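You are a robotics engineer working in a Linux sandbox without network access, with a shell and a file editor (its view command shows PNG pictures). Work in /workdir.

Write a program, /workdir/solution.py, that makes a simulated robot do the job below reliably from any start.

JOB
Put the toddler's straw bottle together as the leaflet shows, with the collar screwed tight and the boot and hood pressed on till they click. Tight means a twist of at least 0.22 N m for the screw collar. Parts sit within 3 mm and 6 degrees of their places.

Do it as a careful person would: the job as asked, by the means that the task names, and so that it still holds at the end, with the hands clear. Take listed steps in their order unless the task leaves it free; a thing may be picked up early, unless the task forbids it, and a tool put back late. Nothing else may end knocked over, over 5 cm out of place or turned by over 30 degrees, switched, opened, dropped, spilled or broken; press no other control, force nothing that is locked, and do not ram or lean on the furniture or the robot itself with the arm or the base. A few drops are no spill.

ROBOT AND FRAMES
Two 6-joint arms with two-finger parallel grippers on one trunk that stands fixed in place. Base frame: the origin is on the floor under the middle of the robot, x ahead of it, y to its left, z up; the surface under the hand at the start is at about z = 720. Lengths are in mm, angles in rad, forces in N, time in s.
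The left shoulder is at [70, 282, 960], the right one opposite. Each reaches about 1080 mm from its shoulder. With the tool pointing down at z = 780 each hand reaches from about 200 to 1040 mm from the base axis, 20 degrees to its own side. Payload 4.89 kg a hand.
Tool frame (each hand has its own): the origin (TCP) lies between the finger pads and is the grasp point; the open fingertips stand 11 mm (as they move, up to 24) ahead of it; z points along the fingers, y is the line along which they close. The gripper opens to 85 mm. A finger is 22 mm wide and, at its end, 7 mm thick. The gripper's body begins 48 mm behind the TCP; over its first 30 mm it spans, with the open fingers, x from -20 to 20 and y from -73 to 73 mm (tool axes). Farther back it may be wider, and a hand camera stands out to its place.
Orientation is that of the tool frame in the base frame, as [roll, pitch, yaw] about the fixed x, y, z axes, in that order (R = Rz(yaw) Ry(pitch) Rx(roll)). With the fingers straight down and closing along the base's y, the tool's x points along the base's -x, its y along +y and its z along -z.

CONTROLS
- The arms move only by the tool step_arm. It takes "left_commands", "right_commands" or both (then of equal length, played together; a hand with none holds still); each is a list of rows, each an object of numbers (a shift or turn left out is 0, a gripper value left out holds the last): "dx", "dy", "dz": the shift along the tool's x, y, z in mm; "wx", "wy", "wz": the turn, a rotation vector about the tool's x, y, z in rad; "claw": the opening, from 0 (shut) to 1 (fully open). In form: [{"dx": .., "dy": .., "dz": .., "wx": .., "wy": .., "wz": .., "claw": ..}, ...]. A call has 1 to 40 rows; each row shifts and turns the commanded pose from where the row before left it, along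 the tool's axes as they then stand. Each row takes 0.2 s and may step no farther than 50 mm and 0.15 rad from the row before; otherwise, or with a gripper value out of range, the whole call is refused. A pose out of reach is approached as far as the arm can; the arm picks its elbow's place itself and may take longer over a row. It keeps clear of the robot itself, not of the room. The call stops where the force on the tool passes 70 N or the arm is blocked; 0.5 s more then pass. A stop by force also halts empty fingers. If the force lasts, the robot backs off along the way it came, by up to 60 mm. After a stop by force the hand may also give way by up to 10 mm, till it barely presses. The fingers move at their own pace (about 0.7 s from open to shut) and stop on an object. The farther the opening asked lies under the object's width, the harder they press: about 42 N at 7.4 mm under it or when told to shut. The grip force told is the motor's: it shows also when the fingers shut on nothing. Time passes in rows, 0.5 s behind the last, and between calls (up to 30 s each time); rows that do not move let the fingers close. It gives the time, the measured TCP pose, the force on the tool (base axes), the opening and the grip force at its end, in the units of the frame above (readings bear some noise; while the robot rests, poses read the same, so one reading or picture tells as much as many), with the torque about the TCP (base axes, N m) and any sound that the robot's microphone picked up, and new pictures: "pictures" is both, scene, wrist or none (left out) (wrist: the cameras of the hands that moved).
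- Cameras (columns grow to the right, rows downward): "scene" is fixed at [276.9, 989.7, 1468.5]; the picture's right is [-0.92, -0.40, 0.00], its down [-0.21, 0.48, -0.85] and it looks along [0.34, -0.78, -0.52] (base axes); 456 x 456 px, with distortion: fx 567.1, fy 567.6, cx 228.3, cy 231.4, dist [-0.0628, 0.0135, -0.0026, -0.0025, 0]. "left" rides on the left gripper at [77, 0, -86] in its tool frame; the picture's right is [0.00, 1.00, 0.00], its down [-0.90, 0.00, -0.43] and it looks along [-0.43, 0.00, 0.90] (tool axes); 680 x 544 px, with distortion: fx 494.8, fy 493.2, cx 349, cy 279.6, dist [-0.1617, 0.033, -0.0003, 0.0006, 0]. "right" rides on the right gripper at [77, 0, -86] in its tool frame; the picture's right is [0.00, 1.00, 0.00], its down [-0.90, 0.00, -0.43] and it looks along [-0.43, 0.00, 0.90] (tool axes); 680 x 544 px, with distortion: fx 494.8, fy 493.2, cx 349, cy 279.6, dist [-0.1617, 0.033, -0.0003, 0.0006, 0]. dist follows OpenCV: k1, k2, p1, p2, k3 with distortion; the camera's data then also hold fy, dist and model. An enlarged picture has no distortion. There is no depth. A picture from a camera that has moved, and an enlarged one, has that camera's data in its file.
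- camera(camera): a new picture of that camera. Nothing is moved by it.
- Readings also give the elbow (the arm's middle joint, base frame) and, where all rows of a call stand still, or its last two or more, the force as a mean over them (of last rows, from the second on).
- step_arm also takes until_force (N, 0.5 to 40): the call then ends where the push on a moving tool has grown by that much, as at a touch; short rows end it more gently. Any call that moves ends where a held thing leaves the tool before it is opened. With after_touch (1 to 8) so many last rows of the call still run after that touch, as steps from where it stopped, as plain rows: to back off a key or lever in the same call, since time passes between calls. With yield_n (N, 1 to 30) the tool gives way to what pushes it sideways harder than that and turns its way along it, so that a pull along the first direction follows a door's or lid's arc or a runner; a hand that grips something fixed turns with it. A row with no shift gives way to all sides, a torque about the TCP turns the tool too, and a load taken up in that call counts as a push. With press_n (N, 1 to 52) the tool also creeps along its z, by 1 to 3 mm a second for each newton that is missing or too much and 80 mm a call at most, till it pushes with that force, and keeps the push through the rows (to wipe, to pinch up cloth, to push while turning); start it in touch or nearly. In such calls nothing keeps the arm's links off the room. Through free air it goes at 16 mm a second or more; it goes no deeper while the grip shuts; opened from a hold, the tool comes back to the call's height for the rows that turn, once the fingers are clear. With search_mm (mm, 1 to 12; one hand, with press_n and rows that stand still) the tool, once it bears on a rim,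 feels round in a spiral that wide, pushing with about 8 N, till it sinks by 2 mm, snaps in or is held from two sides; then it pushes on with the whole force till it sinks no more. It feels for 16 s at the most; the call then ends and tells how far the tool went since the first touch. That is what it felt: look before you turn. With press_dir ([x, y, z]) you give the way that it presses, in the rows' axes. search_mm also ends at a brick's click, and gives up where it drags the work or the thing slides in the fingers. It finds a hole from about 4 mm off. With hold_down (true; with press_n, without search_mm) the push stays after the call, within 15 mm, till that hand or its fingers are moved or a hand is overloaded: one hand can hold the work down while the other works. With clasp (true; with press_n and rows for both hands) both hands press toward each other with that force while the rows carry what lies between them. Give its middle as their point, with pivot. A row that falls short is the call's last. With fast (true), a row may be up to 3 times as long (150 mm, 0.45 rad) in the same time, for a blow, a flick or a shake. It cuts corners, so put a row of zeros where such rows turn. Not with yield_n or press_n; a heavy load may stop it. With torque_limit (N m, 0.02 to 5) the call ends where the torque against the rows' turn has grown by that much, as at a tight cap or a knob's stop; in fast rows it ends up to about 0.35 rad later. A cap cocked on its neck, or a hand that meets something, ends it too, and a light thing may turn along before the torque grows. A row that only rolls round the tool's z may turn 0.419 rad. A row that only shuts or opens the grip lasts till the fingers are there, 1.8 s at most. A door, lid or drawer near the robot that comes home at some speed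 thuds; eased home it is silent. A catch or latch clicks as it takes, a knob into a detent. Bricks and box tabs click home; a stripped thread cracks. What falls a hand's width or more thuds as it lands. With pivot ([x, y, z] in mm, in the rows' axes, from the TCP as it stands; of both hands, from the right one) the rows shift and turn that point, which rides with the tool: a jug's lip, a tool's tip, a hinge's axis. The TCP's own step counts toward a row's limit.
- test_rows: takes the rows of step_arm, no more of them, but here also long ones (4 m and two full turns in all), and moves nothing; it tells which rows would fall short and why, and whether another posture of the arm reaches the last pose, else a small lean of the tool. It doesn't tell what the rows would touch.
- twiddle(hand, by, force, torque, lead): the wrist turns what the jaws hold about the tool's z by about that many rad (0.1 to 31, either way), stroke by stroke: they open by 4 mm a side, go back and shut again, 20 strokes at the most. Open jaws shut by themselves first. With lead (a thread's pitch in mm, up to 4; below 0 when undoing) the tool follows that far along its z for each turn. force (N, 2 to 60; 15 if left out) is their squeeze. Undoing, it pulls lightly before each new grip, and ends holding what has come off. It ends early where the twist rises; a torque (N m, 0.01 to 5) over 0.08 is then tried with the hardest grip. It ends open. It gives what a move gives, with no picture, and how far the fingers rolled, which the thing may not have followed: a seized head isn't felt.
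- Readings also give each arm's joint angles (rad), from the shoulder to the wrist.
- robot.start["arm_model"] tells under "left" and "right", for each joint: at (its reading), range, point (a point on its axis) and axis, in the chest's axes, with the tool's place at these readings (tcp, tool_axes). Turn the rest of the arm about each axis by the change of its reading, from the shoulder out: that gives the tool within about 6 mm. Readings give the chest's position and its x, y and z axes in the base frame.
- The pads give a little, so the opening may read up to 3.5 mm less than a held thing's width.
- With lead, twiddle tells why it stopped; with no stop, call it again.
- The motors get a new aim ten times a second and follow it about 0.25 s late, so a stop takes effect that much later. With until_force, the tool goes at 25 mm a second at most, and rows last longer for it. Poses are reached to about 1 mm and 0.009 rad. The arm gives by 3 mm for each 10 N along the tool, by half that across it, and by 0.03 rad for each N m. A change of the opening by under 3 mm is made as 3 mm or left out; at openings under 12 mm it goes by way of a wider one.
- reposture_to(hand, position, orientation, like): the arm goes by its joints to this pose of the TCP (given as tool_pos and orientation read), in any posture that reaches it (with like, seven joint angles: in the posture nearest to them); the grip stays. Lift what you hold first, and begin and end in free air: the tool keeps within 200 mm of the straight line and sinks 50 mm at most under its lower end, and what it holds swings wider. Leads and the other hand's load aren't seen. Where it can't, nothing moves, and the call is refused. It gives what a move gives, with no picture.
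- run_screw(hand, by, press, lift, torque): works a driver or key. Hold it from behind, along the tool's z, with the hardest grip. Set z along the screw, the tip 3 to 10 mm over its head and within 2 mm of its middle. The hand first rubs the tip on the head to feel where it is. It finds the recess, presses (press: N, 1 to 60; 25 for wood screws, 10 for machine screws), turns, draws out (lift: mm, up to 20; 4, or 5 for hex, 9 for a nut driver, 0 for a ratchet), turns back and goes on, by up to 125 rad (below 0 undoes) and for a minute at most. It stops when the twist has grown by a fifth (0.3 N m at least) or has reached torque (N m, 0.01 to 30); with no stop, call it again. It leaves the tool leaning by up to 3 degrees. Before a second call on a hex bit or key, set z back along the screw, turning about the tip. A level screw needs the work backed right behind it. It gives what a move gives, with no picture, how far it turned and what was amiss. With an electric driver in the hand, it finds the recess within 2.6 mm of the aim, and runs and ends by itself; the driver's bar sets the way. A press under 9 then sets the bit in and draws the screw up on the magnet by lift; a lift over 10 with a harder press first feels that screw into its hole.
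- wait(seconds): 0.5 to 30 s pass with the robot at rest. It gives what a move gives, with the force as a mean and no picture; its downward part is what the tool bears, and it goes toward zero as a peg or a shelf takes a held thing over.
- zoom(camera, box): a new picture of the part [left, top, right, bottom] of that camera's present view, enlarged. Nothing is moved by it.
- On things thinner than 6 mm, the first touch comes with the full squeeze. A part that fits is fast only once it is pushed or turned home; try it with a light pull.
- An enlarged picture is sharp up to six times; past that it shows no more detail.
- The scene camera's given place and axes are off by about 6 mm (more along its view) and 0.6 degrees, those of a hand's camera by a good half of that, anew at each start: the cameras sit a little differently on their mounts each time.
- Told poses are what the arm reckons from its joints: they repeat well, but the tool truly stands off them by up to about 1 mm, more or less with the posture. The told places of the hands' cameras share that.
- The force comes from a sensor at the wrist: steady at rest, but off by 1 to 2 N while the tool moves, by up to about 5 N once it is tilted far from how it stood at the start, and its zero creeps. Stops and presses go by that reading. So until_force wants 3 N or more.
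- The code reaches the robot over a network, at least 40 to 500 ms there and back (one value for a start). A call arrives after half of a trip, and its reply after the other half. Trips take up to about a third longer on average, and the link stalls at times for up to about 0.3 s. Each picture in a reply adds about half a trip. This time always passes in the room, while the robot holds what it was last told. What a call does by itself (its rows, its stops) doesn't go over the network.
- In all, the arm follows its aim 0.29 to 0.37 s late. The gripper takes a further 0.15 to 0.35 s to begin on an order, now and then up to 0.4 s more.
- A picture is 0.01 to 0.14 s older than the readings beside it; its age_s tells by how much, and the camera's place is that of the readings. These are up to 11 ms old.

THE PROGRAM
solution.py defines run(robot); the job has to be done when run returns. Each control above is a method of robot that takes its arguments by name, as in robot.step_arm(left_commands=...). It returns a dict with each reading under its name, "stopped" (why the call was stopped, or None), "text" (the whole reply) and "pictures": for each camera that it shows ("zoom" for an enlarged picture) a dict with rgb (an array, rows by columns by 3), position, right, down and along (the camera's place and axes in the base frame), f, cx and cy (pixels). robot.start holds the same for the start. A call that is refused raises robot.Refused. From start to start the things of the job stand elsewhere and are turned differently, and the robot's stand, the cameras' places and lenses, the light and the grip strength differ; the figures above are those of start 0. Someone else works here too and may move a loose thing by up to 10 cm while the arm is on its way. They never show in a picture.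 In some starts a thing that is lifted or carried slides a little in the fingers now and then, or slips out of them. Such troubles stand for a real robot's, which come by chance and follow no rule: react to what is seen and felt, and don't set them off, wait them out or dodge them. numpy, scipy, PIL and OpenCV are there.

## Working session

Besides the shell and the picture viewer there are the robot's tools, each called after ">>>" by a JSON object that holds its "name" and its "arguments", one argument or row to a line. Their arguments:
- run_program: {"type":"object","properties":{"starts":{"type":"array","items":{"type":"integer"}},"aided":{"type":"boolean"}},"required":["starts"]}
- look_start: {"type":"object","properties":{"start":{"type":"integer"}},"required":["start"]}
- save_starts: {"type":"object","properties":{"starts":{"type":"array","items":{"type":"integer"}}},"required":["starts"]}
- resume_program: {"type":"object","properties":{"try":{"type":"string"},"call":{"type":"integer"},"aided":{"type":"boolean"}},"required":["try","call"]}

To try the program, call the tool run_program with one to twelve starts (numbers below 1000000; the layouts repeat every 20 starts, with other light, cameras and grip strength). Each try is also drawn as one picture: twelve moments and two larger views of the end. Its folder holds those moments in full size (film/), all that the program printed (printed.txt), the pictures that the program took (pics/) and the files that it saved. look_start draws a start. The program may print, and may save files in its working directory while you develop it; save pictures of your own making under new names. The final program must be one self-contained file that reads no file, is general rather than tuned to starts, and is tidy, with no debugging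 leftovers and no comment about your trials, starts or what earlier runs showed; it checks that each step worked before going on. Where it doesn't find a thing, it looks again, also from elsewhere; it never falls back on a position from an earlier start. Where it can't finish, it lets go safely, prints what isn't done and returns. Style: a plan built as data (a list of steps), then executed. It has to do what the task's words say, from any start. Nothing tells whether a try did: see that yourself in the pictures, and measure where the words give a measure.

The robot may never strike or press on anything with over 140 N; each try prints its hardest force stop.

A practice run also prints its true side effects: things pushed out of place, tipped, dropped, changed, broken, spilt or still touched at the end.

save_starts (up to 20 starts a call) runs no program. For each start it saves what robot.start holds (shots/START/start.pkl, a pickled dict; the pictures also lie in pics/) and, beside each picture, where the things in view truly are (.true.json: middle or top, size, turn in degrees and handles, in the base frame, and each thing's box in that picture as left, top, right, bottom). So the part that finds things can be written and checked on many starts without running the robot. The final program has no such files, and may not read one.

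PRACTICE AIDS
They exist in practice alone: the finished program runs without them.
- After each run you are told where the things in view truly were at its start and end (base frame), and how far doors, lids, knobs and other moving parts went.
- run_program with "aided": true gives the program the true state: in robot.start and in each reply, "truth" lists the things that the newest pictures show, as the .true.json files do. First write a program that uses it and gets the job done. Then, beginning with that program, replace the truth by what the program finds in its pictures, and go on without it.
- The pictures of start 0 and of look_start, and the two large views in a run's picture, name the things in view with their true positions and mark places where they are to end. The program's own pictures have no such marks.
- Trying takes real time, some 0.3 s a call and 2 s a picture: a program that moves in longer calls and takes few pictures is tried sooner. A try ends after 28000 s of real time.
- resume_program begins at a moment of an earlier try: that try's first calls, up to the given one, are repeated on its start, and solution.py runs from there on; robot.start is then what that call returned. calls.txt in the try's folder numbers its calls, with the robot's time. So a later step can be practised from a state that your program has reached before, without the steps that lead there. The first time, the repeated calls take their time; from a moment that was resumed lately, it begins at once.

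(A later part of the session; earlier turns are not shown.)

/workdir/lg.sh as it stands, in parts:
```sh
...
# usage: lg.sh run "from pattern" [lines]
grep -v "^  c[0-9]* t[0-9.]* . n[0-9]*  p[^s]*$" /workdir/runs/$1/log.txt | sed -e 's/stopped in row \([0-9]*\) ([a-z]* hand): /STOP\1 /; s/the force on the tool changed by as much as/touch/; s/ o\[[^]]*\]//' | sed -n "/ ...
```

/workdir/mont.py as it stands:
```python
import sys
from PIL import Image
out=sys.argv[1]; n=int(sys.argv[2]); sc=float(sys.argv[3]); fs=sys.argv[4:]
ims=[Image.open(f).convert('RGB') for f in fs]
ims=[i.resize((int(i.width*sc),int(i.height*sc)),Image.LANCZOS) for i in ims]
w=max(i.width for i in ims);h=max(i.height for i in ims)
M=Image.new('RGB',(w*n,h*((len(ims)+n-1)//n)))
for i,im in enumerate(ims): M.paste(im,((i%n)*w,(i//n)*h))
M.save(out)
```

```bash
cd /workdir; for r in 027_start44 027_start58 027_start48 027_start59 027_start42 027_start43; do echo "#### $r"; sed -n '/== put the neck ring/,/== put the disc/p' runs/$r/log.txt | sed -e 's/stopped in row \([0-9]*\) ([a-z]* hand): /STOP\1 /; s/the force on the tool changed by as much as/touch/' | head -36 | cut -c1-200; done
```

```text
#### 027_start44
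== put the neck ring on (call 135)
  c136 t164.6 l n1  p[612.2, 137.9, 925.3] o[-3.14  0.   -1.62] F[-0.3, -0.1, -0.1] Mz-0.01 w72.0  
  c137 t165.5 l n1  p[612.3, 137.9, 929.9] o[-3.14  0.   -1.62] F[0.0, 0.1, -0.4] Mz-0.01 w72.0  
  c138 t168.5 l n11  p[637.8, 266.4, 930.5] o[3.14 0.01 3.14] F[0.5, -0.3, -0.6] Mz0.0 w72.0  
  c139 t169.9 l n4  p[637.3, 266.1, 812.9] o[ 3.13  0.01 -3.14] F[-0.2, 0.0, 0.3] Mz0.0 w72.0  
  #27 c140 meas ring [637.84 265.86 732.75] dtop [ 0.2  -0.22  0.71] ax [ 1.69 -1.21] sup 0.99 fill 0.99
  c141 t171.8 l n1  p[637.3, 266.3, 813.0] o[ 3.13  0.01 -3.14] F[-0.2, 0.0, 0.1] Mz0.0 w16.1  
  c142 t173.2 l n4  p[637.6, 266.1, 930.4] o[ 3.13  0.01 -3.14] F[0.3, 0.1, -0.1] Mz-0.01 w16.1  
  c143 t176.3 l n12  p[660.5, 265.4, 930.0] o[ 3.14 -0.    1.57] F[-0.1, -0.1, -0.2] Mz0.0 w16.1  
  c144 t177.9 l n5  p[660.2, 266.2, 788.5] o[ 3.14 -0.    1.57] F[0.1, 0.2, 0.8] Mz0.01 w16.1  
  c145 t179.7 l n4 {'until_force': 5} p[660.1, 266.2, 761.7] o[ 3.14 -0.    1.57] F[-0.1, 0.0, 0.3] Mz0.01 w16.1  
  c146 t181.7 l n7 {'until_force': 3} p[660.1, 266.3, 755.7] o[ 3.14 -0.    1.57] F[0.0, -0.2, 0.0] Mz0.0 w16.1  
  c147 t183.2 l n1  p[660.1, 266.3, 755.3] o[ 3.14 -0.    1.57] F[0.2, 0.0, 0.3] Mz0.0 w6.7  
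  c148 t184.7 l n4  p[660.0, 266.4, 761.6] o[ 3.14 -0.    1.57] F[-0.4, 0.1, -0.4] Mz-0.02 w6.7  
  c149 t186.1 l n4  p[660.0, 266.2, 806.5] o[ 3.14 -0.    1.57] F[0.2, -0.2, -0.7] Mz-0.01 w6.7  
  c150 t187.6 l n4  p[660.3, 266.2, 929.9] o[ 3.14 -0.    1.57] F[0.5, -0.2, -0.6] Mz0.0 w6.7  
  c151 t189.2 l n5  p[633.9, 112.3, 928.7] o[ 3.14 -0.01  1.57] F[0.4, 0.2, -0.5] Mz0.01 w6.5  
  c152 t190.1 l n1  p[634.4, 113.5, 928.9] o[ 3.14 -0.01  1.57] F[-0.3, 0.5, -0.4] Mz-0.01 w6.5  
  #28 c153 held ring [612.31 114.14 906.79] ax [ 39.18 -12.88] in tool [  0.32 -22.11  21.91] [-6.77 44.7 ] foot 1.00 sup 1.00 fill 0.99
  #29 c154 meas bottle [612.28 138.8  720.59] dtop [0.28 0.34 0.  ] ax [ 1.18 -3.54] sup 0.94 fill 0.57
  c155 t191.7 l n1  p[633.5, 139.2, 928.4] o[3.1  0.01 1.57] F[0.1, -0.1, -0.2] Mz0.0 w6.5  
  c156 t194.0 l n4 {'until_force': 4} p[633.6, 138.5, 888.3] o[3.1  0.01 1.56] F[0.1, 0.5, 0.2] Mz0.0 w6.5  
  #30 c157 held ring [612.35 138.63 865.44] ax [-3.88 -0.69] in tool [  0.29 -22.11  21.92] [-6.27 43.74] foot 1.00 sup 1.00 fill 0.99
  #31 c158 meas bottle [612.24 138.16 720.61] dtop [-0.14 -0.2   0.02] ax [ 0.43 -0.25] sup 0.97 fill 0.49
  c159 t195.4 l n2 {'until_force': 4} p[633.7, 138.6, 881.3] o[3.1  0.01 1.56] F[-0.2, 0.1, 0.5] Mz0.02 w6.5  
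  c160 t196.7 l n4 {'until_force': 3.5} p[633.6, 138.6, 879.0] o[3.09 0.01 1.56] F[0.0, 0.6, 1.2] Mz0.0 w6.5 STOP4 touch w 
  c161 t198.0 l n1  p[634.0, 138.6, 880.4] o[3.09 0.01 1.56] F[1.0, 0.0, 2.5] Mz0.0 w13.7  
  c162 t199.4 l n4  p[633.4, 138.4, 923.5] o[3.09 0.01 1.56] F[0.1, 0.4, -0.6] Mz-0.01 w13.9  
  c163 t200.3 l n1  p[633.5, 138.4, 930.1] o[3.09 0.01 1.56] F[0.2, 0.3, -0.3] Mz-0.01 w13.9  
  c164 t201.1 l n1  p[612.9, 137.5, 930.1] o[3.14 0.   1.57] F[0.1, -0.2, -0.4] Mz-0.01 w13.9  
  c165 t202.0 l n1  p[613.1, 137.6, 925.0] o[3.14 0.   1.57] F[-0.2, -0.3, -0.5] Mz0.0 w13.9  
  c166 t204.2 l n1  p[612.7, 137.7, 925.4] o[3.14 0.   1.57] F[-0.3, -0.1, 0.0] Mz0.01 w72.7  
  #32 c167 insp ring [613.85 134.59 723.69] dtop [ 1.1 -2.8  3.1] ax [-2.61  7.86] sup 0.70 fill 0.96
  #33 c167 insp ring [612.13 136.06 721.61] dtop [ 0.58 -1.4   1.02] ax [7.08 6.81] sup 0.75 fill 0.99
  #34 c167 insp ring [606.03 140.25 718.67] dtop [ 0.44 -0.64 -2.12] ax [ 52.23 -19.66] sup 0.78 fill 0.82
  c168 t205.9 l n1  p[612.7, 137.7, 925.4] o[3.14 0.   1.57] F[-0.2, 0.0, -0.1] Mz0.01 w44.9  
#### 027_start58
== put the neck ring on (call 135)
  c136 t199.0 l n1  p[649.2, 67.6, 924.7] o[-3.14 -0.01 -1.56] F[0.1, 0.7, -0.7] Mz0.01 w72.0  
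  c137 t200.1 l n1  p[649.3, 67.5, 929.9] o[-3.14 -0.01 -1.56] F[0.5, 1.1, -1.0] Mz0.0 w72.0  
  c138 t203.4 l n12  p[688.2, 197.2, 929.3] o[-3.14  0.01 -3.14] F[-0.4, 0.7, -0.3] Mz0.01 w72.0  
  c139 t205.1 l n4  p[688.8, 196.8, 810.6] o[-3.14  0.   -3.14] F[0.5, 0.9, -0.2] Mz0.0 w72.0  
  #28 c140 meas ring [689.24 196.98 732.45] dtop [-0.16  0.02  0.9 ] ax [0.58 0.52] sup 0.99 fill 0.99
  c141 t207.4 l n1  p[688.8, 196.8, 811.0] o[-3.14  0.01 -3.14] F[0.5, 0.8, -0.6] Mz0.0 w16.6  
  c142 t209.1 l n4  p[688.2, 197.0, 929.9] o[-3.14  0.01 -3.14] F[0.4, 1.5, 0.1] Mz0.0 w16.6  
  c143 t212.4 l n12  p[710.6, 196.8, 929.5] o[3.14 0.   1.57] F[-0.6, 1.3, -0.5] Mz0.01 w16.6  
  c144 t214.3 l n5  p[711.3, 196.9, 787.1] o[3.14 0.   1.57] F[0.3, 1.2, -0.6] Mz0.02 w16.6  
  c145 t216.3 l n4 {'until_force': 5} p[711.4, 196.6, 760.4] o[3.14 0.   1.57] F[0.2, 0.7, 0.5] Mz0.01 w16.6  
  c146 t218.7 l n7 {'until_force': 3} p[711.5, 196.6, 756.3] o[3.14 0.   1.57] F[0.0, 0.3, -0.5] Mz0.01 w16.6 STOP7 touch w 
  c147 t220.2 l n1  p[711.6, 196.6, 756.2] o[3.14 0.   1.57] F[-0.1, 0.1, -1.1] Mz0.01 w6.5  
  c148 t221.9 l n4  p[711.3, 196.5, 762.6] o[3.14 0.   1.57] F[0.3, 1.6, -0.3] Mz-0.01 w6.5  
  c149 t223.6 l n4  p[711.0, 196.5, 807.5] o[3.14 0.   1.57] F[0.2, 1.2, -0.8] Mz-0.01 w6.5  
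  c150 t225.3 l n4  p[710.6, 196.9, 930.5] o[3.14 0.   1.57] F[0.2, 1.5, -0.2] Mz0.0 w6.5  
  c151 t227.1 l n5  p[671.4, 42.6, 930.1] o[3.14 0.   1.57] F[0.4, 0.7, -0.3] Mz-0.01 w6.5  
  c152 t228.2 l n1  p[671.6, 42.2, 929.1] o[3.14 0.   1.57] F[0.5, 0.8, -0.4] Mz0.01 w6.5  
  #29 c153 held ring [648.65  42.44 905.59] ax [10.05  1.92] in tool [  0.47 -22.57  23.72] [-1.98 10.67] foot 1.00 sup 1.00 fill 0.99
  #30 c154 meas bottle [649.13  67.9  720.19] dtop [-0.6   0.42  0.19] ax [-1.45  0.09] sup 0.95 fill 0.52
  c155 t230.6 l n1  p[670.1, 67.5, 929.3] o[3.13 0.   1.57] F[0.5, 0.2, -0.8] Mz0.01 w6.5  
  c156 t233.1 l n4 {'until_force': 4} p[670.8, 68.1, 890.0] o[3.13 0.   1.57] F[0.1, 1.0, 0.0] Mz0.01 w6.5  
  #31 c157 held ring [648.62  68.16 866.1 ] ax [-3.17 -0.36] in tool [  0.5  -22.57  23.67] [-3.36  9.94] foot 1.00 sup 1.00 fill 0.99
  #32 c158 meas bottle [649.14  67.94 720.23] dtop [0.13 0.01 0.04] ax [-0.55 -0.19] sup 0.94 fill 0.58
  c159 t235.5 l n3 {'until_force': 4} p[671.8, 67.4, 880.9] o[3.13 0.   1.57] F[-0.1, 0.9, 0.1] Mz0.01 w6.5  
  c160 t237.1 l n4 {'until_force': 3.5} p[671.9, 67.2, 879.6] o[3.13 0.   1.57] F[0.0, 1.0, 1.1] Mz0.01 w6.5 STOP4 touch w 
  c161 t238.6 l n1  p[672.2, 67.3, 880.7] o[3.13 0.   1.57] F[1.6, 1.1, 2.3] Mz-0.01 w14.0  
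  c162 t240.3 l n4  p[670.8, 67.8, 923.8] o[3.13 0.   1.57] F[0.0, 1.0, 0.4] Mz-0.01 w14.0  
  c163 t241.4 l n1  p[670.9, 67.6, 929.5] o[3.13 0.   1.57] F[0.3, 0.9, -1.0] Mz-0.01 w14.0  
  c164 t242.5 l n1  p[647.3, 68.2, 929.2] o[3.14 0.   1.57] F[-0.3, 1.5, 0.0] Mz0.0 w14.0  
  c165 t243.6 l n1  p[650.1, 67.8, 924.9] o[3.14 0.   1.57] F[0.3, 0.8, -0.2] Mz0.01 w14.0  
  c166 t245.5 l n1  p[650.0, 67.8, 925.1] o[3.14 0.   1.57] F[0.6, 0.7, -0.4] Mz0.01 w72.4  
  #33 c167 insp ring [648.9   74.07 721.31] dtop [0.25 2.13 1.05] ax [  2.38 -33.89] sup 0.60 fill 0.29
!! Trouble with the step 'put the neck ring on': the ring does not sit right.
  c168 t248.1 l n5  p[649.3, 68.3, 984.9] o[3.14 0.   1.57] F[-0.2, 0.9, -0.5] Mz0.0 w72.4  
  c169 t249.4 l n2  p[649.6, 68.0, 925.6] o[3.14 0.   1.57] F[0.8, 0.2, -0.5] Mz0.01 w72.4  
#### 027_start48
== put the neck ring on (call 135)
  c136 t215.7 l n1  p[740.8, -36.1, 925.3] o[ 3.14 -0.   -1.48] F[0.1, -0.6, -0.7] Mz-0.02 w72.2  
  c137 t216.9 l n1  p[740.4, -36.3, 930.1] o[ 3.14 -0.   -1.48] F[0.1, -1.3, -0.5] Mz-0.01 w72.2  
  c138 t220.3 l n12  p[677.6, 133.7, 929.7] o[-3.14  0.   -3.14] F[0.2, -0.2, -0.5] Mz0.0 w72.2  
  c139 t222.1 l n4  p[678.4, 133.3, 812.1] o[-3.14 -0.   -3.14] F[-0.2, -0.4, 0.0] Mz0.0 w72.2  
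  #28 c140 meas ring [678.44 133.68 732.65] dtop [-0.04  0.25  1.05] ax [0.43 0.16] sup 1.00 fill 0.99
  c141 t224.8 l n1  p[678.3, 133.4, 811.9] o[-3.14  0.   -3.14] F[0.0, -0.8, 0.2] Mz0.0 w16.3  
  c142 t226.6 l n4  p[677.9, 133.4, 929.7] o[-3.14  0.   -3.14] F[-0.5, -0.6, -0.5] Mz-0.01 w16.3  
  c143 t230.0 l n12  p[700.6, 133.4, 930.1] o[-3.14  0.    1.57] F[0.3, -0.5, 0.1] Mz-0.01 w16.3  
  c144 t232.0 l n5  p[700.5, 133.5, 787.3] o[-3.14  0.    1.58] F[0.0, -0.8, -0.8] Mz0.0 w16.3  
  c145 t234.1 l n4 {'until_force': 5} p[700.2, 133.5, 760.2] o[-3.14  0.    1.58] F[-0.7, -1.2, 0.7] Mz-0.01 w16.3  
  c146 t236.7 l n7 {'until_force': 3} p[700.2, 133.3, 756.3] o[-3.14  0.    1.58] F[0.1, -0.2, -0.2] Mz0.0 w16.3 STOP7 touch w 
  c147 t238.6 l n1  p[700.2, 133.3, 756.3] o[-3.14  0.    1.58] F[0.1, -0.8, -0.6] Mz0.01 w6.7  
  c148 t240.3 l n4  p[700.1, 133.4, 762.1] o[-3.14  0.    1.58] F[0.4, -0.6, -0.3] Mz-0.02 w6.7  
  c149 t242.1 l n4  p[699.6, 133.4, 807.1] o[-3.14  0.    1.58] F[0.2, -0.5, -1.6] Mz-0.02 w6.3  
  c150 t243.9 l n4  p[699.9, 133.5, 929.6] o[-3.14  0.    1.58] F[0.7, 0.4, 0.2] Mz-0.02 w6.3  
  c151 t246.3 l n6  p[762.1, -60.8, 929.4] o[-3.14  0.    1.58] F[0.3, -0.3, -1.1] Mz0.0 w6.3  
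  #29 c152 held ring [739.96 -61.08 906.06] ax [14.72 -3.18] in tool [  0.17 -22.41  23.57] [-5.32  9.73] foot 1.00 sup 1.00 fill 0.99
  #30 c153 meas bottle [740.4  -36.03 720.56] dtop [-0.56  0.16  0.14] ax [-1.16  0.01] sup 0.92 fill 0.62
  c154 t249.3 l n1  p[762.6, -35.6, 929.3] o[3.13 0.01 1.58] F[1.1, -0.8, -0.4] Mz-0.01 w6.3  
  c155 t251.9 l n4 {'until_force': 4} p[762.5, -35.7, 890.1] o[3.13 0.01 1.58] F[0.6, -0.9, 0.0] Mz-0.01 w6.3  
  #31 c156 held ring [740.01 -36.04 866.54] ax [3.69 1.56] in tool [  0.19 -22.38  23.53] [-6.73  9.69] foot 0.99 sup 1.00 fill 0.99
  #32 c157 meas bottle [740.42 -35.95 720.58] dtop [0.12 0.06 0.02] ax [-0.45 -0.15] sup 0.95 fill 0.60
  c158 t254.8 l n3 {'until_force': 4} p[763.6, -35.7, 880.9] o[3.13 0.01 1.58] F[0.2, -0.5, 0.1] Mz0.0 w6.3  
  c159 t256.4 l n4 {'until_force': 3.5} p[763.6, -35.5, 879.4] o[3.13 0.01 1.58] F[0.1, -0.7, 1.3] Mz-0.01 w6.3 STOP4 touch w 
  c160 t258.5 l n1  p[763.9, -35.6, 880.7] o[3.13 0.01 1.58] F[1.7, -0.4, 2.6] Mz-0.01 w14.1  
  c161 t260.2 l n4  p[763.5, -35.8, 923.6] o[3.13 0.01 1.58] F[-0.4, 0.1, -0.9] Mz-0.02 w14.1  
  c162 t261.4 l n1  p[763.1, -35.6, 929.5] o[3.13 0.01 1.58] F[0.8, -0.6, -0.1] Mz-0.02 w14.1  
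  c163 t262.8 l n1  p[739.6, -35.7, 929.8] o[ 3.14 -0.    1.58] F[0.2, -0.5, -0.2] Mz0.0 w14.1  
  c164 t263.9 l n1  p[739.8, -36.0, 925.1] o[ 3.14 -0.    1.58] F[0.5, -0.6, 0.3] Mz0.0 w14.1  
  c165 t265.9 l n1  p[739.8, -36.1, 925.2] o[ 3.14 -0.    1.58] F[0.4, -0.5, 0.3] Mz0.02 w72.5  
  #33 c166 insp ring [734.39 -34.6  719.99] dtop [ 1.73 -3.54 -0.91] ax [ 63.77 -41.67] sup 0.70 fill 0.95
  c167 t268.6 l n1  p[739.8, -36.1, 925.2] o[ 3.14 -0.    1.58] F[1.0, -0.6, 0.3] Mz0.01 w45.5  
  c168 t271.0 l n3 {'until_force': 8} p[740.0, -36.2, 890.4] o[ 3.14 -0.    1.58] F[-0.4, -0.5, -0.5] Mz0.0 w45.5  
  c169 t275.2 l n16 {'until_force': 8} p[740.4, -36.6, 864.0] o[3.13 0.   1.58] F[0.4, -0.2, 6.3] Mz0.01 w45.9  
  c170 t276.5 l n2  p[739.6, -35.6, 921.6] o[ 3.14 -0.    1.58] F[-0.4, -0.4, -0.5] Mz-0.03 w45.5  
#### 027_start59
== put the neck ring on (call 135)
  c136 t187.3 l n1  p[607.1, 87.2, 926.7] o[-3.14  0.   -1.41] F[0.1, -0.3, -0.6] Mz-0.01 w72.0  
  c137 t188.3 l n1  p[607.3, 87.1, 929.7] o[-3.14  0.   -1.41] F[-0.1, -0.3, -0.5] Mz-0.01 w72.0  
  c138 t191.8 l n13  p[650.3, 229.0, 929.5] o[-3.14 -0.    3.14] F[0.4, -0.5, 0.0] Mz0.0 w72.0  
  c139 t193.5 l n4  p[650.7, 229.1, 812.6] o[ 3.14 -0.    3.14] F[0.3, -0.2, 0.2] Mz0.01 w72.0  
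  #27 c140 meas ring [651.73 228.58 734.21] dtop [ 1.02 -0.14  1.07] ax [2.23 0.9 ] sup 0.98 fill 1.00
  c141 t195.6 l n1  p[650.7, 229.0, 812.6] o[ 3.14 -0.    3.14] F[0.1, -0.1, 0.2] Mz0.02 w15.8  
  c142 t197.2 l n4  p[650.0, 229.2, 929.5] o[ 3.14 -0.    3.14] F[0.5, 0.2, -0.7] Mz0.01 w15.8  
  c143 t200.5 l n12  p[673.3, 228.8, 929.8] o[-3.14  0.    1.57] F[0.0, -0.3, -0.2] Mz0.01 w15.8  
  c144 t202.3 l n5  p[674.1, 228.7, 788.7] o[-3.14  0.    1.58] F[0.4, 0.2, 0.2] Mz0.03 w15.8  
  c145 t204.2 l n4 {'until_force': 5} p[674.3, 228.6, 761.8] o[-3.14  0.    1.58] F[0.2, 0.1, 0.3] Mz0.03 w15.8  
  c146 t206.5 l n7 {'until_force': 3} p[674.4, 228.6, 756.7] o[-3.14  0.    1.58] F[0.0, 0.1, 2.4] Mz0.01 w16.6  
  c147 t207.9 l n1  p[673.3, 229.2, 756.4] o[-3.14  0.    1.57] F[-0.7, -0.3, 2.9] Mz0.04 w6.8  
  c148 t209.4 l n3  p[673.6, 228.7, 760.8] o[-3.14  0.    1.58] F[0.3, -0.3, -0.5] Mz-0.01 w6.8  
  c149 t210.8 l n3  p[673.7, 228.6, 806.4] o[-3.14  0.    1.58] F[-0.2, 0.0, -0.6] Mz-0.01 w6.8  
  c150 t212.4 l n4  p[673.5, 229.0, 929.8] o[-3.14  0.    1.58] F[0.1, -0.4, -0.7] Mz-0.02 w6.8  
  c151 t214.3 l n5  p[628.9, 62.5, 928.4] o[-3.14  0.    1.58] F[-0.2, 0.3, -0.3] Mz0.0 w6.8  
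  #28 c152 held ring [607.15  61.82 906.35] ax [17.42 -5.37] in tool [ -0.24 -21.52  22.06] [-7.9 15.6] foot 0.95 sup 0.99 fill 0.90
  #29 c153 meas bottle [608.27  86.87 722.18] dtop [ 0.83 -0.58  0.03] ax [-1.5  -2.12] sup 0.90 fill 0.49
  c154 t216.3 l n1  p[628.8, 86.4, 929.0] o[3.12 0.   1.57] F[-0.2, -0.2, -0.3] Mz-0.01 w6.8  
  c155 t218.8 l n4 {'until_force': 4} p[628.8, 87.4, 888.9] o[3.12 0.   1.57] F[0.2, -0.4, 0.1] Mz0.02 w6.8  
  #30 c156 held ring [607.85  86.64 866.64] ax [-2.89 -9.28] in tool [ -0.19 -21.5   21.97] [-12.99  14.57] foot 0.98 sup 0.99 fill 0.93
  #31 c157 meas bottle [608.06  86.52 722.23] dtop [-0.04 -0.08  0.05] ax [-0.27 -0.17] sup 0.92 fill 0.09
  c158 t220.7 l n2 {'until_force': 4} p[628.8, 87.3, 881.2] o[3.12 0.   1.57] F[0.0, -0.2, 0.3] Mz0.01 w6.8  
  c159 t222.2 l n4 {'until_force': 3.5} p[629.9, 86.8, 879.9] o[3.12 0.   1.57] F[-0.2, 0.0, 0.9] Mz0.0 w6.8 STOP4 touch w 
  c160 t223.7 l n1  p[630.0, 86.9, 881.2] o[3.12 0.   1.57] F[0.9, 0.3, 2.6] Mz-0.01 w14.0  
  c161 t225.1 l n3  p[628.9, 87.3, 924.6] o[3.12 0.   1.57] F[0.0, -0.1, -0.7] Mz0.01 w14.0  
  c162 t226.2 l n1  p[628.8, 87.4, 929.8] o[3.12 0.   1.57] F[0.0, -0.3, -0.5] Mz0.0 w14.0  
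  c163 t227.2 l n1  p[607.5, 87.5, 929.8] o[3.14 0.   1.57] F[0.3, -0.1, -0.3] Mz0.01 w14.0  
  c164 t228.3 l n1  p[607.2, 86.9, 927.0] o[-3.14  0.    1.57] F[0.3, -0.2, -0.3] Mz0.03 w14.0  
  c165 t230.1 l n1  p[607.2, 86.9, 927.0] o[-3.14  0.    1.57] F[0.4, -0.1, -0.2] Mz0.03 w72.4  
  #32 c166 insp ring [607.36  87.73 722.39] dtop [ 0.74 -1.97  0.16] ax [ 12.1  -26.17] sup 0.61 fill 0.65
!! Trouble with the step 'put the neck ring on': the ring does not sit right.
  c167 t232.4 l n4  p[607.1, 87.0, 986.8] o[-3.14  0.    1.57] F[0.5, -0.1, -0.3] Mz-0.02 w72.4  
  c168 t233.6 l n2  p[607.5, 86.9, 926.9] o[-3.14  0.    1.57] F[0.3, -0.1, -0.2] Mz0.0 w72.4  
  c169 t234.6 l n1  p[607.5, 86.9, 926.8] o[-3.14  0.    1.57] F[0.2, -0.1, -0.1] Mz0.0 w72.4  
#### 027_start42
== put the neck ring on (call 162)
  c163 t217.2 l n1  p[656.2, 23.8, 926.7] o[-3.13  0.   -1.4 ] F[0.4, 0.8, -0.5] Mz0.04 w72.0  
  c164 t218.1 l n1  p[656.1, 24.0, 929.7] o[-3.13  0.   -1.4 ] F[0.5, 0.1, -0.4] Mz0.03 w72.0  
  c165 t221.5 l n13  p[682.2, 168.8, 930.6] o[3.14 0.   3.14] F[0.6, -0.2, 0.0] Mz0.02 w72.0  
  c166 t223.1 l n4  p[682.2, 168.8, 813.6] o[3.14 0.   3.14] F[0.7, 0.0, -0.1] Mz0.06 w72.0  
  #28 c167 meas ring [684.16 168.6  733.41] dtop [ 1.94  0.03 -0.03] ax [ 3.92 -1.98] sup 0.99 fill 0.99
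  c168 t225.1 l n1  p[682.2, 168.8, 813.8] o[3.14 0.   3.14] F[0.8, -0.1, -0.2] Mz0.06 w15.6  
  c169 t226.7 l n4  p[681.8, 168.8, 931.0] o[3.14 0.01 3.14] F[0.0, 0.1, -0.9] Mz0.02 w15.6  
  c170 t229.9 l n12  p[706.2, 169.0, 930.2] o[ 3.14 -0.    1.57] F[0.4, 0.3, 0.2] Mz0.04 w15.6  
  c171 t231.7 l n5  p[707.2, 169.0, 789.1] o[ 3.14 -0.    1.57] F[1.1, -0.4, -0.6] Mz0.04 w15.6  
  c172 t233.6 l n4 {'until_force': 5} p[707.1, 169.1, 762.0] o[ 3.14 -0.    1.57] F[1.0, 0.8, 0.2] Mz0.06 w15.6  
  c173 t235.8 l n7 {'until_force': 3} p[707.3, 168.8, 756.1] o[ 3.14 -0.    1.57] F[0.4, 0.3, 0.7] Mz0.04 w15.6  
  c174 t237.2 l n1  p[707.2, 168.9, 756.3] o[ 3.14 -0.    1.57] F[0.4, 0.2, 0.9] Mz0.04 w6.8  
  c175 t238.7 l n4  p[707.2, 169.0, 762.0] o[ 3.14 -0.    1.57] F[0.3, 0.9, -0.6] Mz0.02 w6.8  
  c176 t240.3 l n4  p[707.1, 169.1, 807.3] o[ 3.14 -0.    1.57] F[0.6, 0.3, 0.2] Mz0.02 w6.8  
  c177 t241.9 l n4  p[705.8, 169.0, 930.0] o[ 3.14 -0.    1.57] F[0.1, 0.7, -0.6] Mz0.02 w6.8  
  c178 t243.7 l n5  p[680.6, -1.3, 928.4] o[ 3.14 -0.    1.57] F[-0.1, 0.3, 0.3] Mz0.04 w6.8  
  #29 c179 held ring [658.46  -1.11 905.34] ax [ 1.83 -2.61] in tool [  0.72 -22.11  22.99] [0.71 8.15] foot 1.00 sup 1.00 fill 0.99
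  #30 c180 meas bottle [657.17  24.83 721.25] dtop [0.39 0.99 0.02] ax [ 2.79 -0.4 ] sup 0.95 fill 0.46
  c181 t245.6 l n1  p[679.7, 23.7, 928.1] o[ 3.13 -0.    1.57] F[0.5, -0.1, -0.1] Mz0.03 w6.8  
  c182 t247.9 l n4 {'until_force': 4} p[679.9, 23.3, 889.2] o[ 3.13 -0.    1.57] F[-0.3, -0.8, 0.0] Mz0.08 w6.8  
  #31 c183 held ring [657.9   23.87 866.29] ax [ 1.98 -2.53] in tool [  0.73 -22.09  22.95] [0.67 8.22] foot 1.00 sup 1.00 fill 1.00
  #32 c184 meas bottle [657.46  24.54 721.28] dtop [-0.06 -0.26  0.03] ax [ 0.21 -0.22] sup 0.85 fill 0.34
  c185 t249.9 l n3 {'until_force': 4} p[679.6, 25.0, 880.8] o[ 3.13 -0.    1.57] F[0.1, -0.4, -0.4] Mz0.06 w6.8  
  c186 t251.3 l n4 {'until_force': 3.5} p[679.7, 24.9, 879.5] o[ 3.13 -0.    1.57] F[0.1, 0.1, 0.3] Mz0.05 w6.8 STOP4 touch w 
  c187 t253.3 l n1  p[679.7, 24.8, 879.5] o[ 3.13 -0.    1.57] F[-0.2, -0.4, -0.3] Mz0.04 w14.0  
  c188 t254.9 l n4  p[679.6, 24.7, 924.4] o[ 3.13 -0.    1.57] F[0.4, 0.2, -0.3] Mz0.03 w14.0  
  c189 t255.8 l n1  p[679.4, 24.6, 929.5] o[ 3.13 -0.    1.57] F[0.4, -0.4, 0.1] Mz0.02 w14.0  
  c190 t256.8 l n1  p[657.1, 24.3, 929.5] o[ 3.13 -0.    1.57] F[0.9, 0.3, -0.1] Mz0.03 w14.0  
  c191 t257.8 l n1  p[657.1, 24.2, 926.4] o[ 3.13 -0.    1.57] F[0.4, 0.5, -0.3] Mz0.03 w14.0  
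  c192 t259.6 l n1  p[657.1, 24.2, 926.5] o[ 3.13 -0.    1.57] F[0.4, 0.2, -0.4] Mz0.03 w72.0  
  #33 c193 insp ring [657.28  25.81 721.98] dtop [-0.03 -0.54  0.71] ax [  1.97 -13.23] sup 0.88 fill 0.95
  #34 c193 insp ring [658.27  29.28 718.35] dtop [-0.44  0.47 -2.97] ax [ -9.23 -32.3 ] sup 0.83 fill 0.85
== put the disc in (call 193)
#### 027_start43
== put the neck ring on (call 135)
  c136 t196.3 l n1  p[696.5, 1.6, 926.1] o[-3.14  0.   -1.45] F[0.0, -0.1, -0.2] Mz0.0 w71.9  
  c137 t197.3 l n1  p[696.3, 1.7, 929.3] o[-3.14  0.   -1.45] F[0.3, 0.1, -0.2] Mz0.0 w71.9  
  c138 t200.8 l n13  p[698.5, 155.0, 930.2] o[-3.14  0.   -3.14] F[-0.3, -0.2, -0.4] Mz0.0 w71.9  
  c139 t202.4 l n4  p[698.7, 154.7, 812.9] o[ 3.14  0.   -3.14] F[0.1, -0.3, 0.1] Mz0.0 w71.9  
  #28 c140 meas ring [687.52 151.65 731.45] dtop [-12.03  -3.18  -0.67] ax [-4.68 -2.32] sup 0.17 fill 0.11
  c141 t204.6 l n4  p[698.0, 155.0, 930.5] o[ 3.14  0.   -3.14] F[0.1, -0.8, -0.2] Mz-0.01 w71.9  
  c142 t206.2 l n4  p[682.3, 154.8, 1060.0] o[ 3.14 -0.29 -3.14] F[0.2, 0.0, -0.4] Mz0.01 w71.9  
  #29 c144 meas ring [670.18 153.97 729.12] dtop [ 0.53  0.43 -2.86] ax [-21.65   6.78] sup 1.00 fill 0.99
  c145 t208.8 l n4  p[668.9, 154.2, 930.1] o[ 3.14 -0.   -3.14] F[0.2, 0.1, 0.0] Mz0.01 w71.9  
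  c146 t210.5 l n4  p[669.9, 153.6, 808.9] o[ 3.14 -0.   -3.14] F[-0.3, -0.2, 0.4] Mz0.02 w71.9  
  #30 c147 meas ring [670.04 154.06 732.21] dtop [-0.4   0.02  3.07] ax [-83.93  -8.42] sup 0.78 fill 0.98
  c148 t212.8 l n1  p[669.9, 153.7, 809.0] o[ 3.14 -0.   -3.14] F[-0.2, -0.2, 0.4] Mz0.02 w16.5  
  c149 t214.4 l n4  p[669.6, 154.0, 929.7] o[ 3.14  0.   -3.14] F[0.0, -0.2, -0.9] Mz-0.01 w16.5  
  c150 t217.7 l n12  p[687.1, 153.9, 930.1] o[ 3.06 -0.01  1.57] F[0.1, -0.4, 0.0] Mz0.01 w16.5  
  c151 t219.5 l n5  p[687.3, 153.7, 789.2] o[ 3.06 -0.01  1.57] F[0.0, -0.3, 0.1] Mz0.01 w16.5  
  c152 t221.5 l n4 {'until_force': 5} p[689.2, 153.9, 762.2] o[ 3.06 -0.01  1.57] F[0.0, 0.0, 0.1] Mz0.02 w16.5  
  c153 t223.7 l n7 {'until_force': 3} p[689.5, 154.2, 756.1] o[ 3.06 -0.01  1.57] F[0.0, -0.4, 0.3] Mz0.02 w16.5  
  c154 t225.4 l n1  p[689.6, 154.0, 756.5] o[ 3.06 -0.01  1.57] F[-0.6, -0.3, 1.1] Mz0.03 w6.7  
  c155 t227.0 l n4  p[689.4, 154.1, 761.7] o[ 3.06 -0.01  1.57] F[0.0, -0.5, -0.7] Mz0.0 w6.7  
  c156 t228.7 l n4  p[689.6, 154.2, 807.1] o[ 3.06 -0.01  1.57] F[0.6, -0.3, -0.4] Mz0.0 w6.7  
  c157 t230.4 l n4  p[689.4, 154.3, 930.1] o[ 3.06 -0.01  1.57] F[0.4, -0.6, -0.3] Mz0.02 w6.7  
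  c158 t232.4 l n6  p[717.3, -23.4, 930.5] o[ 3.13 -0.01  1.57] F[0.1, -0.3, -0.1] Mz0.01 w6.7  
  c159 t233.5 l n1  p[717.0, -22.9, 928.2] o[ 3.14 -0.    1.57] F[-0.4, 0.1, -0.3] Mz0.01 w6.7  
  #31 c160 held ring [695.19 -23.47 903.52] ax [-83.28 -15.18] in tool [ -0.11 -21.8   24.52] [-12.24 -80.24] foot 0.99 sup 0.99 fill 0.99
  #32 c161 meas bottle [696.37   2.21 720.57] dtop [-0.19 -0.14 -0.1 ] ax [ 0.05 -3.33] sup 0.92 fill 0.50
  c162 t236.2 l n1  p[719.6, 2.3, 928.6] o[-3.06  0.01  1.57] F[0.1, -0.3, -0.3] Mz0.01 w6.7  
  c163 t238.6 l n4 {'until_force': 4} p[719.3, 2.0, 888.0] o[-3.06  0.01  1.57] F[-0.5, 0.2, -0.3] Mz0.03 w6.7  
  #33 c164 held ring [695.84   1.55 865.35] ax [-1.51 -7.44] in tool [ -0.   -21.77  24.28] [-15.38 -78.59] foot 0.99 sup 1.00 fill 1.00
  #34 c165 meas bottle [696.67   2.18 720.55] dtop [ 0.34  0.4  -0.02] ax [ 0.29 -0.2 ] sup 0.91 fill 0.50
  c166 t240.9 l n2 {'until_force': 4} p[719.8, 2.7, 880.7] o[-3.06  0.01  1.57] F[0.1, 0.1, 0.1] Mz0.04 w6.7  
  c167 t242.5 l n4 {'until_force': 3.5} p[719.9, 3.3, 878.6] o[-3.06  0.01  1.57] F[0.1, 0.3, 1.4] Mz0.02 w6.7 STOP4 touch w 
  c168 t244.4 l n1  p[719.8, 3.3, 878.6] o[-3.06  0.01  1.57] F[0.0, -0.2, 0.4] Mz0.01 w13.9  
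  c169 t246.0 l n4  p[719.9, 3.3, 923.2] o[-3.06  0.01  1.57] F[0.3, -0.3, 0.3] Mz0.0 w13.9  
  c170 t247.1 l n1  p[719.8, 3.0, 929.9] o[-3.06  0.01  1.57] F[0.0, -0.4, 0.0] Mz-0.02 w13.9  
  c171 t248.1 l n1  p[697.4, 2.1, 929.8] o[3.14 0.   1.57] F[0.5, -0.4, -0.5] Mz0.02 w13.9  
```

View /workdir/start0/pics/000_scene.png

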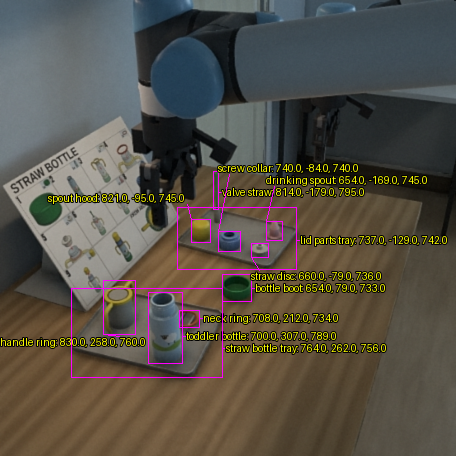

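```bash
cd /workdir; ls runs | head -30; python mont.py /tmp/m.png 3 0.66 runs/027_start58/dbg_028* runs/027_start58/dbg_029* runs/027_start58/dbg_031* runs/027_start58/dbg_032* runs/027_start58/dbg_033* runs/027_start48/dbg_033*; grep -n "ring" /tmp/src_v1/b_parts.py; ls dev
```

```text
002_start4
003_start0
004_start0
005_start0
006_start0
007_start0
008_start0
009_start0
010_start0
011_start0
012_start0
013_start0
014_start0
015_start0
016_start0
017_start0
018_start1
018_start10
018_start11
018_start12
018_start2
018_start3
018_start4
018_start5
018_start6
018_start7
018_start8
018_start9
019_start1
020_start1
36:    "ring": Part("red", ((22, 0), (25.3, 0), (25.5, 0.2), (25.5, 3.8), (25.3, 4), (22, 4), (21.3, 3.3), (21.3, 0.7)),
base.py
bundle.pkl
dbg.py
debug.py
e1.py
e2.py
e3.py
e4.py
m0.py
meas.py
p1.py
p2.py
r10.py
r11.py
r12.py
r13.py
r14.py
r15.py
r4.py
r5.py
r6.py
r7.py
r8.py
r9.py
resume.py
t1.py
t2.py
t3.py
t4.py
t5.py
t6.py
t7.py
t8.py
t9.py
tools.py
u1.py
u2.py
vis.py
x1.py
```

View /tmp/m.png

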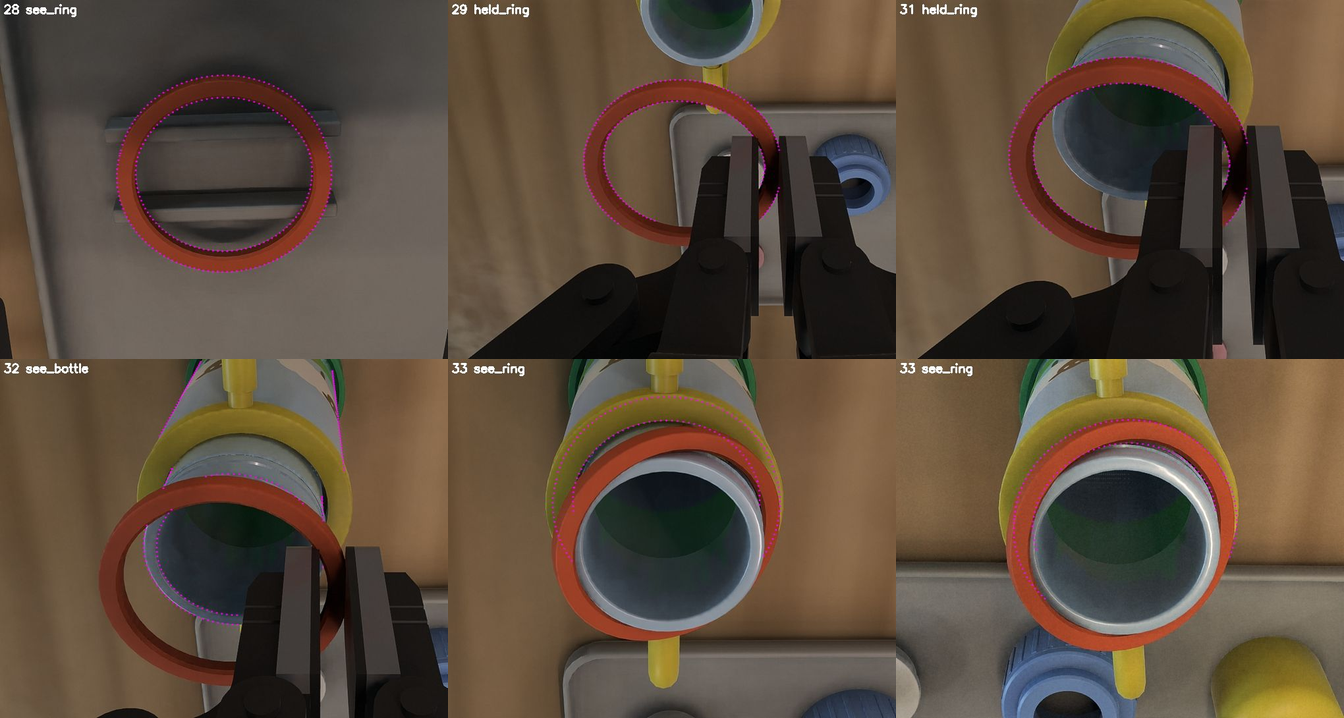

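```bash
cd /workdir; grep -n -i "ring" dev/r[0-9]*.py dev/p[12].py dev/e[1-4].py dev/base.py | grep -v -i "string\|during\|handle ring" | cut -c1-220 | head -30; for r in runs/00[3-9]* runs/01[0-7]*; do grep -H -i "ring" $r/printed.txt 2>/dev/null | head -3 | cut -c1-200; done
```

```text
dev/r10.py:5:    for hand, names, park in ((L, ['boot', 'bottle', 'ring', 'handles'], (450, 400, 1050)), (R, ['boot', 'disc', 'spout', 'collar', 'hood', 'straw'], (520, -300, 1050))):
dev/r4.py:18:    held, _ = pick(L, 'ring', T['ring'], math.pi / 2 + math.radians(5), 1.5, 30)
dev/r4.py:19:    bottle, held, z0 = place(L, 'ring', held, 'bottle', bottle, 130, 111, math.pi / 2 + math.radians(5) - .35, lo=100)
dev/r4.py:20:    let_go(L, 'ring')
dev/r4.py:21:    see(L, 'ring', Pose(bottle.at(111)), [2, 2, 3, .03, .03], 2)
dev/r5.py:9:    hand, name, pose = L, 'ring', T['ring']
dev/r6.py:6:    hand, name, pose = L, 'ring', T['ring']
dev/r7.py:1:WIDTH['ring'] = 6.5; TIP['ring'] = 1.0
dev/r7.py:2:def pick_ring(hand, pose, yaw):
dev/r7.py:5:    pose, v = see(hand, 'ring', pose, [10, 10, 1.5, .003, .003], 8)
dev/r7.py:7:    at = pose.at(TIP['ring'] + 24) + hand.axes[:, 1] * 22.0
dev/r7.py:11:    return inhand(hand, 'ring', held)
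dev/r7.py:28:    held, _ = pick_ring(L, T['ring'], yaw)
dev/r7.py:29:    bottle, held, z0 = place(L, 'ring', held, 'bottle', bottle, 130, 128, yaw - .35, force=3, lo=100)
dev/r7.py:31:    see(L, 'ring', Pose(bottle.at(111)), [2, 2, 3, .03, .03], 2)
dev/r8.py:1:def pick_ring(hand, pose, yaw):
dev/r8.py:4:    pose, v = see(hand, 'ring', pose, [10, 10, 1.5, .003, .003], 8)
dev/r8.py:11:    return inhand(hand, 'ring', held)
dev/r8.py:17:    held, _ = pick_ring(L, T['ring'], yaw)
dev/r8.py:18:    bottle, held, z0 = place(L, 'ring', held, 'bottle', bottle, 130, 128, yaw - .35, force=3, lo=100)
dev/r8.py:21:    see(L, 'ring', Pose(bottle.at(111)), [2, 2, 3, .03, .03], 2)
dev/r9.py:4:    hand = L; pose = T['ring']
dev/r9.py:11:        pose, v = see(hand, 'ring', Pose(np.r_[pose.foot[:2], 732.8]), [10, 10, 1.5, .003, .003], 15)
dev/r9.py:19:        inhand(hand, 'ring', held)
dev/r9.py:21:        inhand(hand, 'ring', held)
dev/p1.py:98:    "ring": Shape((22, 0), (25.3, 0), (25.5, 0.2), (25.5, 3.8), (25.3, 4), (22, 4), (21.3, 3.3), (21.3, 0.7)),
dev/e4.py:3:TIP = dict(bottle=108, handles=-1, ring=-1, disc=16.5, straw=131, spout=6, collar=5, hood=12)
dev/e4.py:4:WIDTH = dict(bottle=40.8, handles=54.8, ring=50.8, disc=16, straw=12, spout=24.2, collar=52, hood=47)
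runs/003_start0/printed.txt:[{'name': 'bottle boot', 'centre': [654.0, 79.0, 733.0], 'size': [62.0, 62.0, 26.0], 'yaw': 163.0, 'tilt': 0, 'foot_top_z': [720.0, 746.0]}, {'name': 'handle ring', 'centre
runs/006_start0/printed.txt:see ring [708.36 213.64 732.01] d [0.36 1.64 0.01] axis [0.13 0.02] sup 0.95
runs/006_start0/printed.txt:held ring [706.65 210.5  763.27] d [-1.71 -3.14  1.27] axis [ 25.15 -10.57] sup 0.12
runs/006_start0/printed.txt:held ring [651.81  80.04 861.04] d [-3.5  -0.44 -4.12] axis [ 29.78 -13.8 ] sup 0.4
runs/007_start0/printed.txt:see ring [708.57 211.75 732.69] d [ 0.57 -0.25  0.69] axis [-0.04  0.05] sup 0.94
runs/007_start0/printed.txt:w49 ring [708.13 212.97 730.79] d [-0.43  1.22 -1.9 ] axis [ 0.06 -1.48] sup 0.74
runs/007_start0/printed.txt:up49 ring [708.3  211.52 736.91] d [-0.27 -0.23 -0.77] axis [-0.08  0.49] sup 0.48
runs/008_start0/printed.txt:see ring [708.26 211.91 732.06] d [ 0.26 -0.09  0.06] axis [ 0.15 -0.82] sup 0.92
runs/008_start0/printed.txt:w47.5 ring [707.81 212.35 732.03] d [-0.45  0.44 -0.02] axis [0.07 0.03] sup 0.53
runs/008_start0/printed.txt:up47.5 ring [707.44 212.46 736.07] d [-0.81  0.56  0.02] axis [ 0.12 -1.06] sup 0.43
runs/009_start0/printed.txt:see ring [708.57 211.82 732.8 ] d [ 0.57 -0.18  0.8 ] axis [0.06 0.07] sup 0.93
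runs/009_start0/printed.txt:held ring [705.77 210.54 758.76] d [-2.8  -1.28 -4.03] axis [16.53 -6.73] sup 0.19
runs/009_start0/printed.txt:held ring [650.88  78.01 862.93] d [-3.45 -0.13 -3.25] axis [17.54 -5.93] sup 0.43
runs/010_start0/printed.txt:see ring [708.44 211.86 733.  ] d [ 0.44 -0.14  1.  ] axis [ 0.   -0.17] sup 0.96
runs/010_start0/printed.txt:held ring [711.4  212.78 765.27] d [2.95 0.92 2.26] axis [-1.65 -6.76] sup 0.14
runs/010_start0/printed.txt:held ring [651.54  78.33 861.85] d [-2.47  0.02 -4.36] axis [  4.91 -14.84] sup 0.45
runs/011_start0/printed.txt:see ring [708.72 212.04 732.82] d [0.72 0.04 0.02] axis [-0.1   0.24] sup 0.91
runs/011_start0/printed.txt:held ring [709.53 212.15 792.94] d [0.81 0.11 0.12] axis [-27.65 -43.85] sup 0.81
runs/011_start0/printed.txt:held ring [709.58 212.   793.08] d [ 0.86 -0.04  0.26] axis [-30.07 -42.98] sup 0.79
runs/013_start0/printed.txt:see ring [708.83 211.81 732.55] d [ 0.83 -0.19  0.55] axis [-0.48  0.66] sup 0.99
runs/013_start0/printed.txt:held ring [709.63 211.96 769.04] d [0.81 0.15 0.49] axis [-35.63  -3.13] sup 1.0
runs/013_start0/printed.txt:held ring [654.33  78.58 864.73] d [-0.26  0.33 -1.1 ] axis [ 3.77 -1.79] sup 1.0
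```

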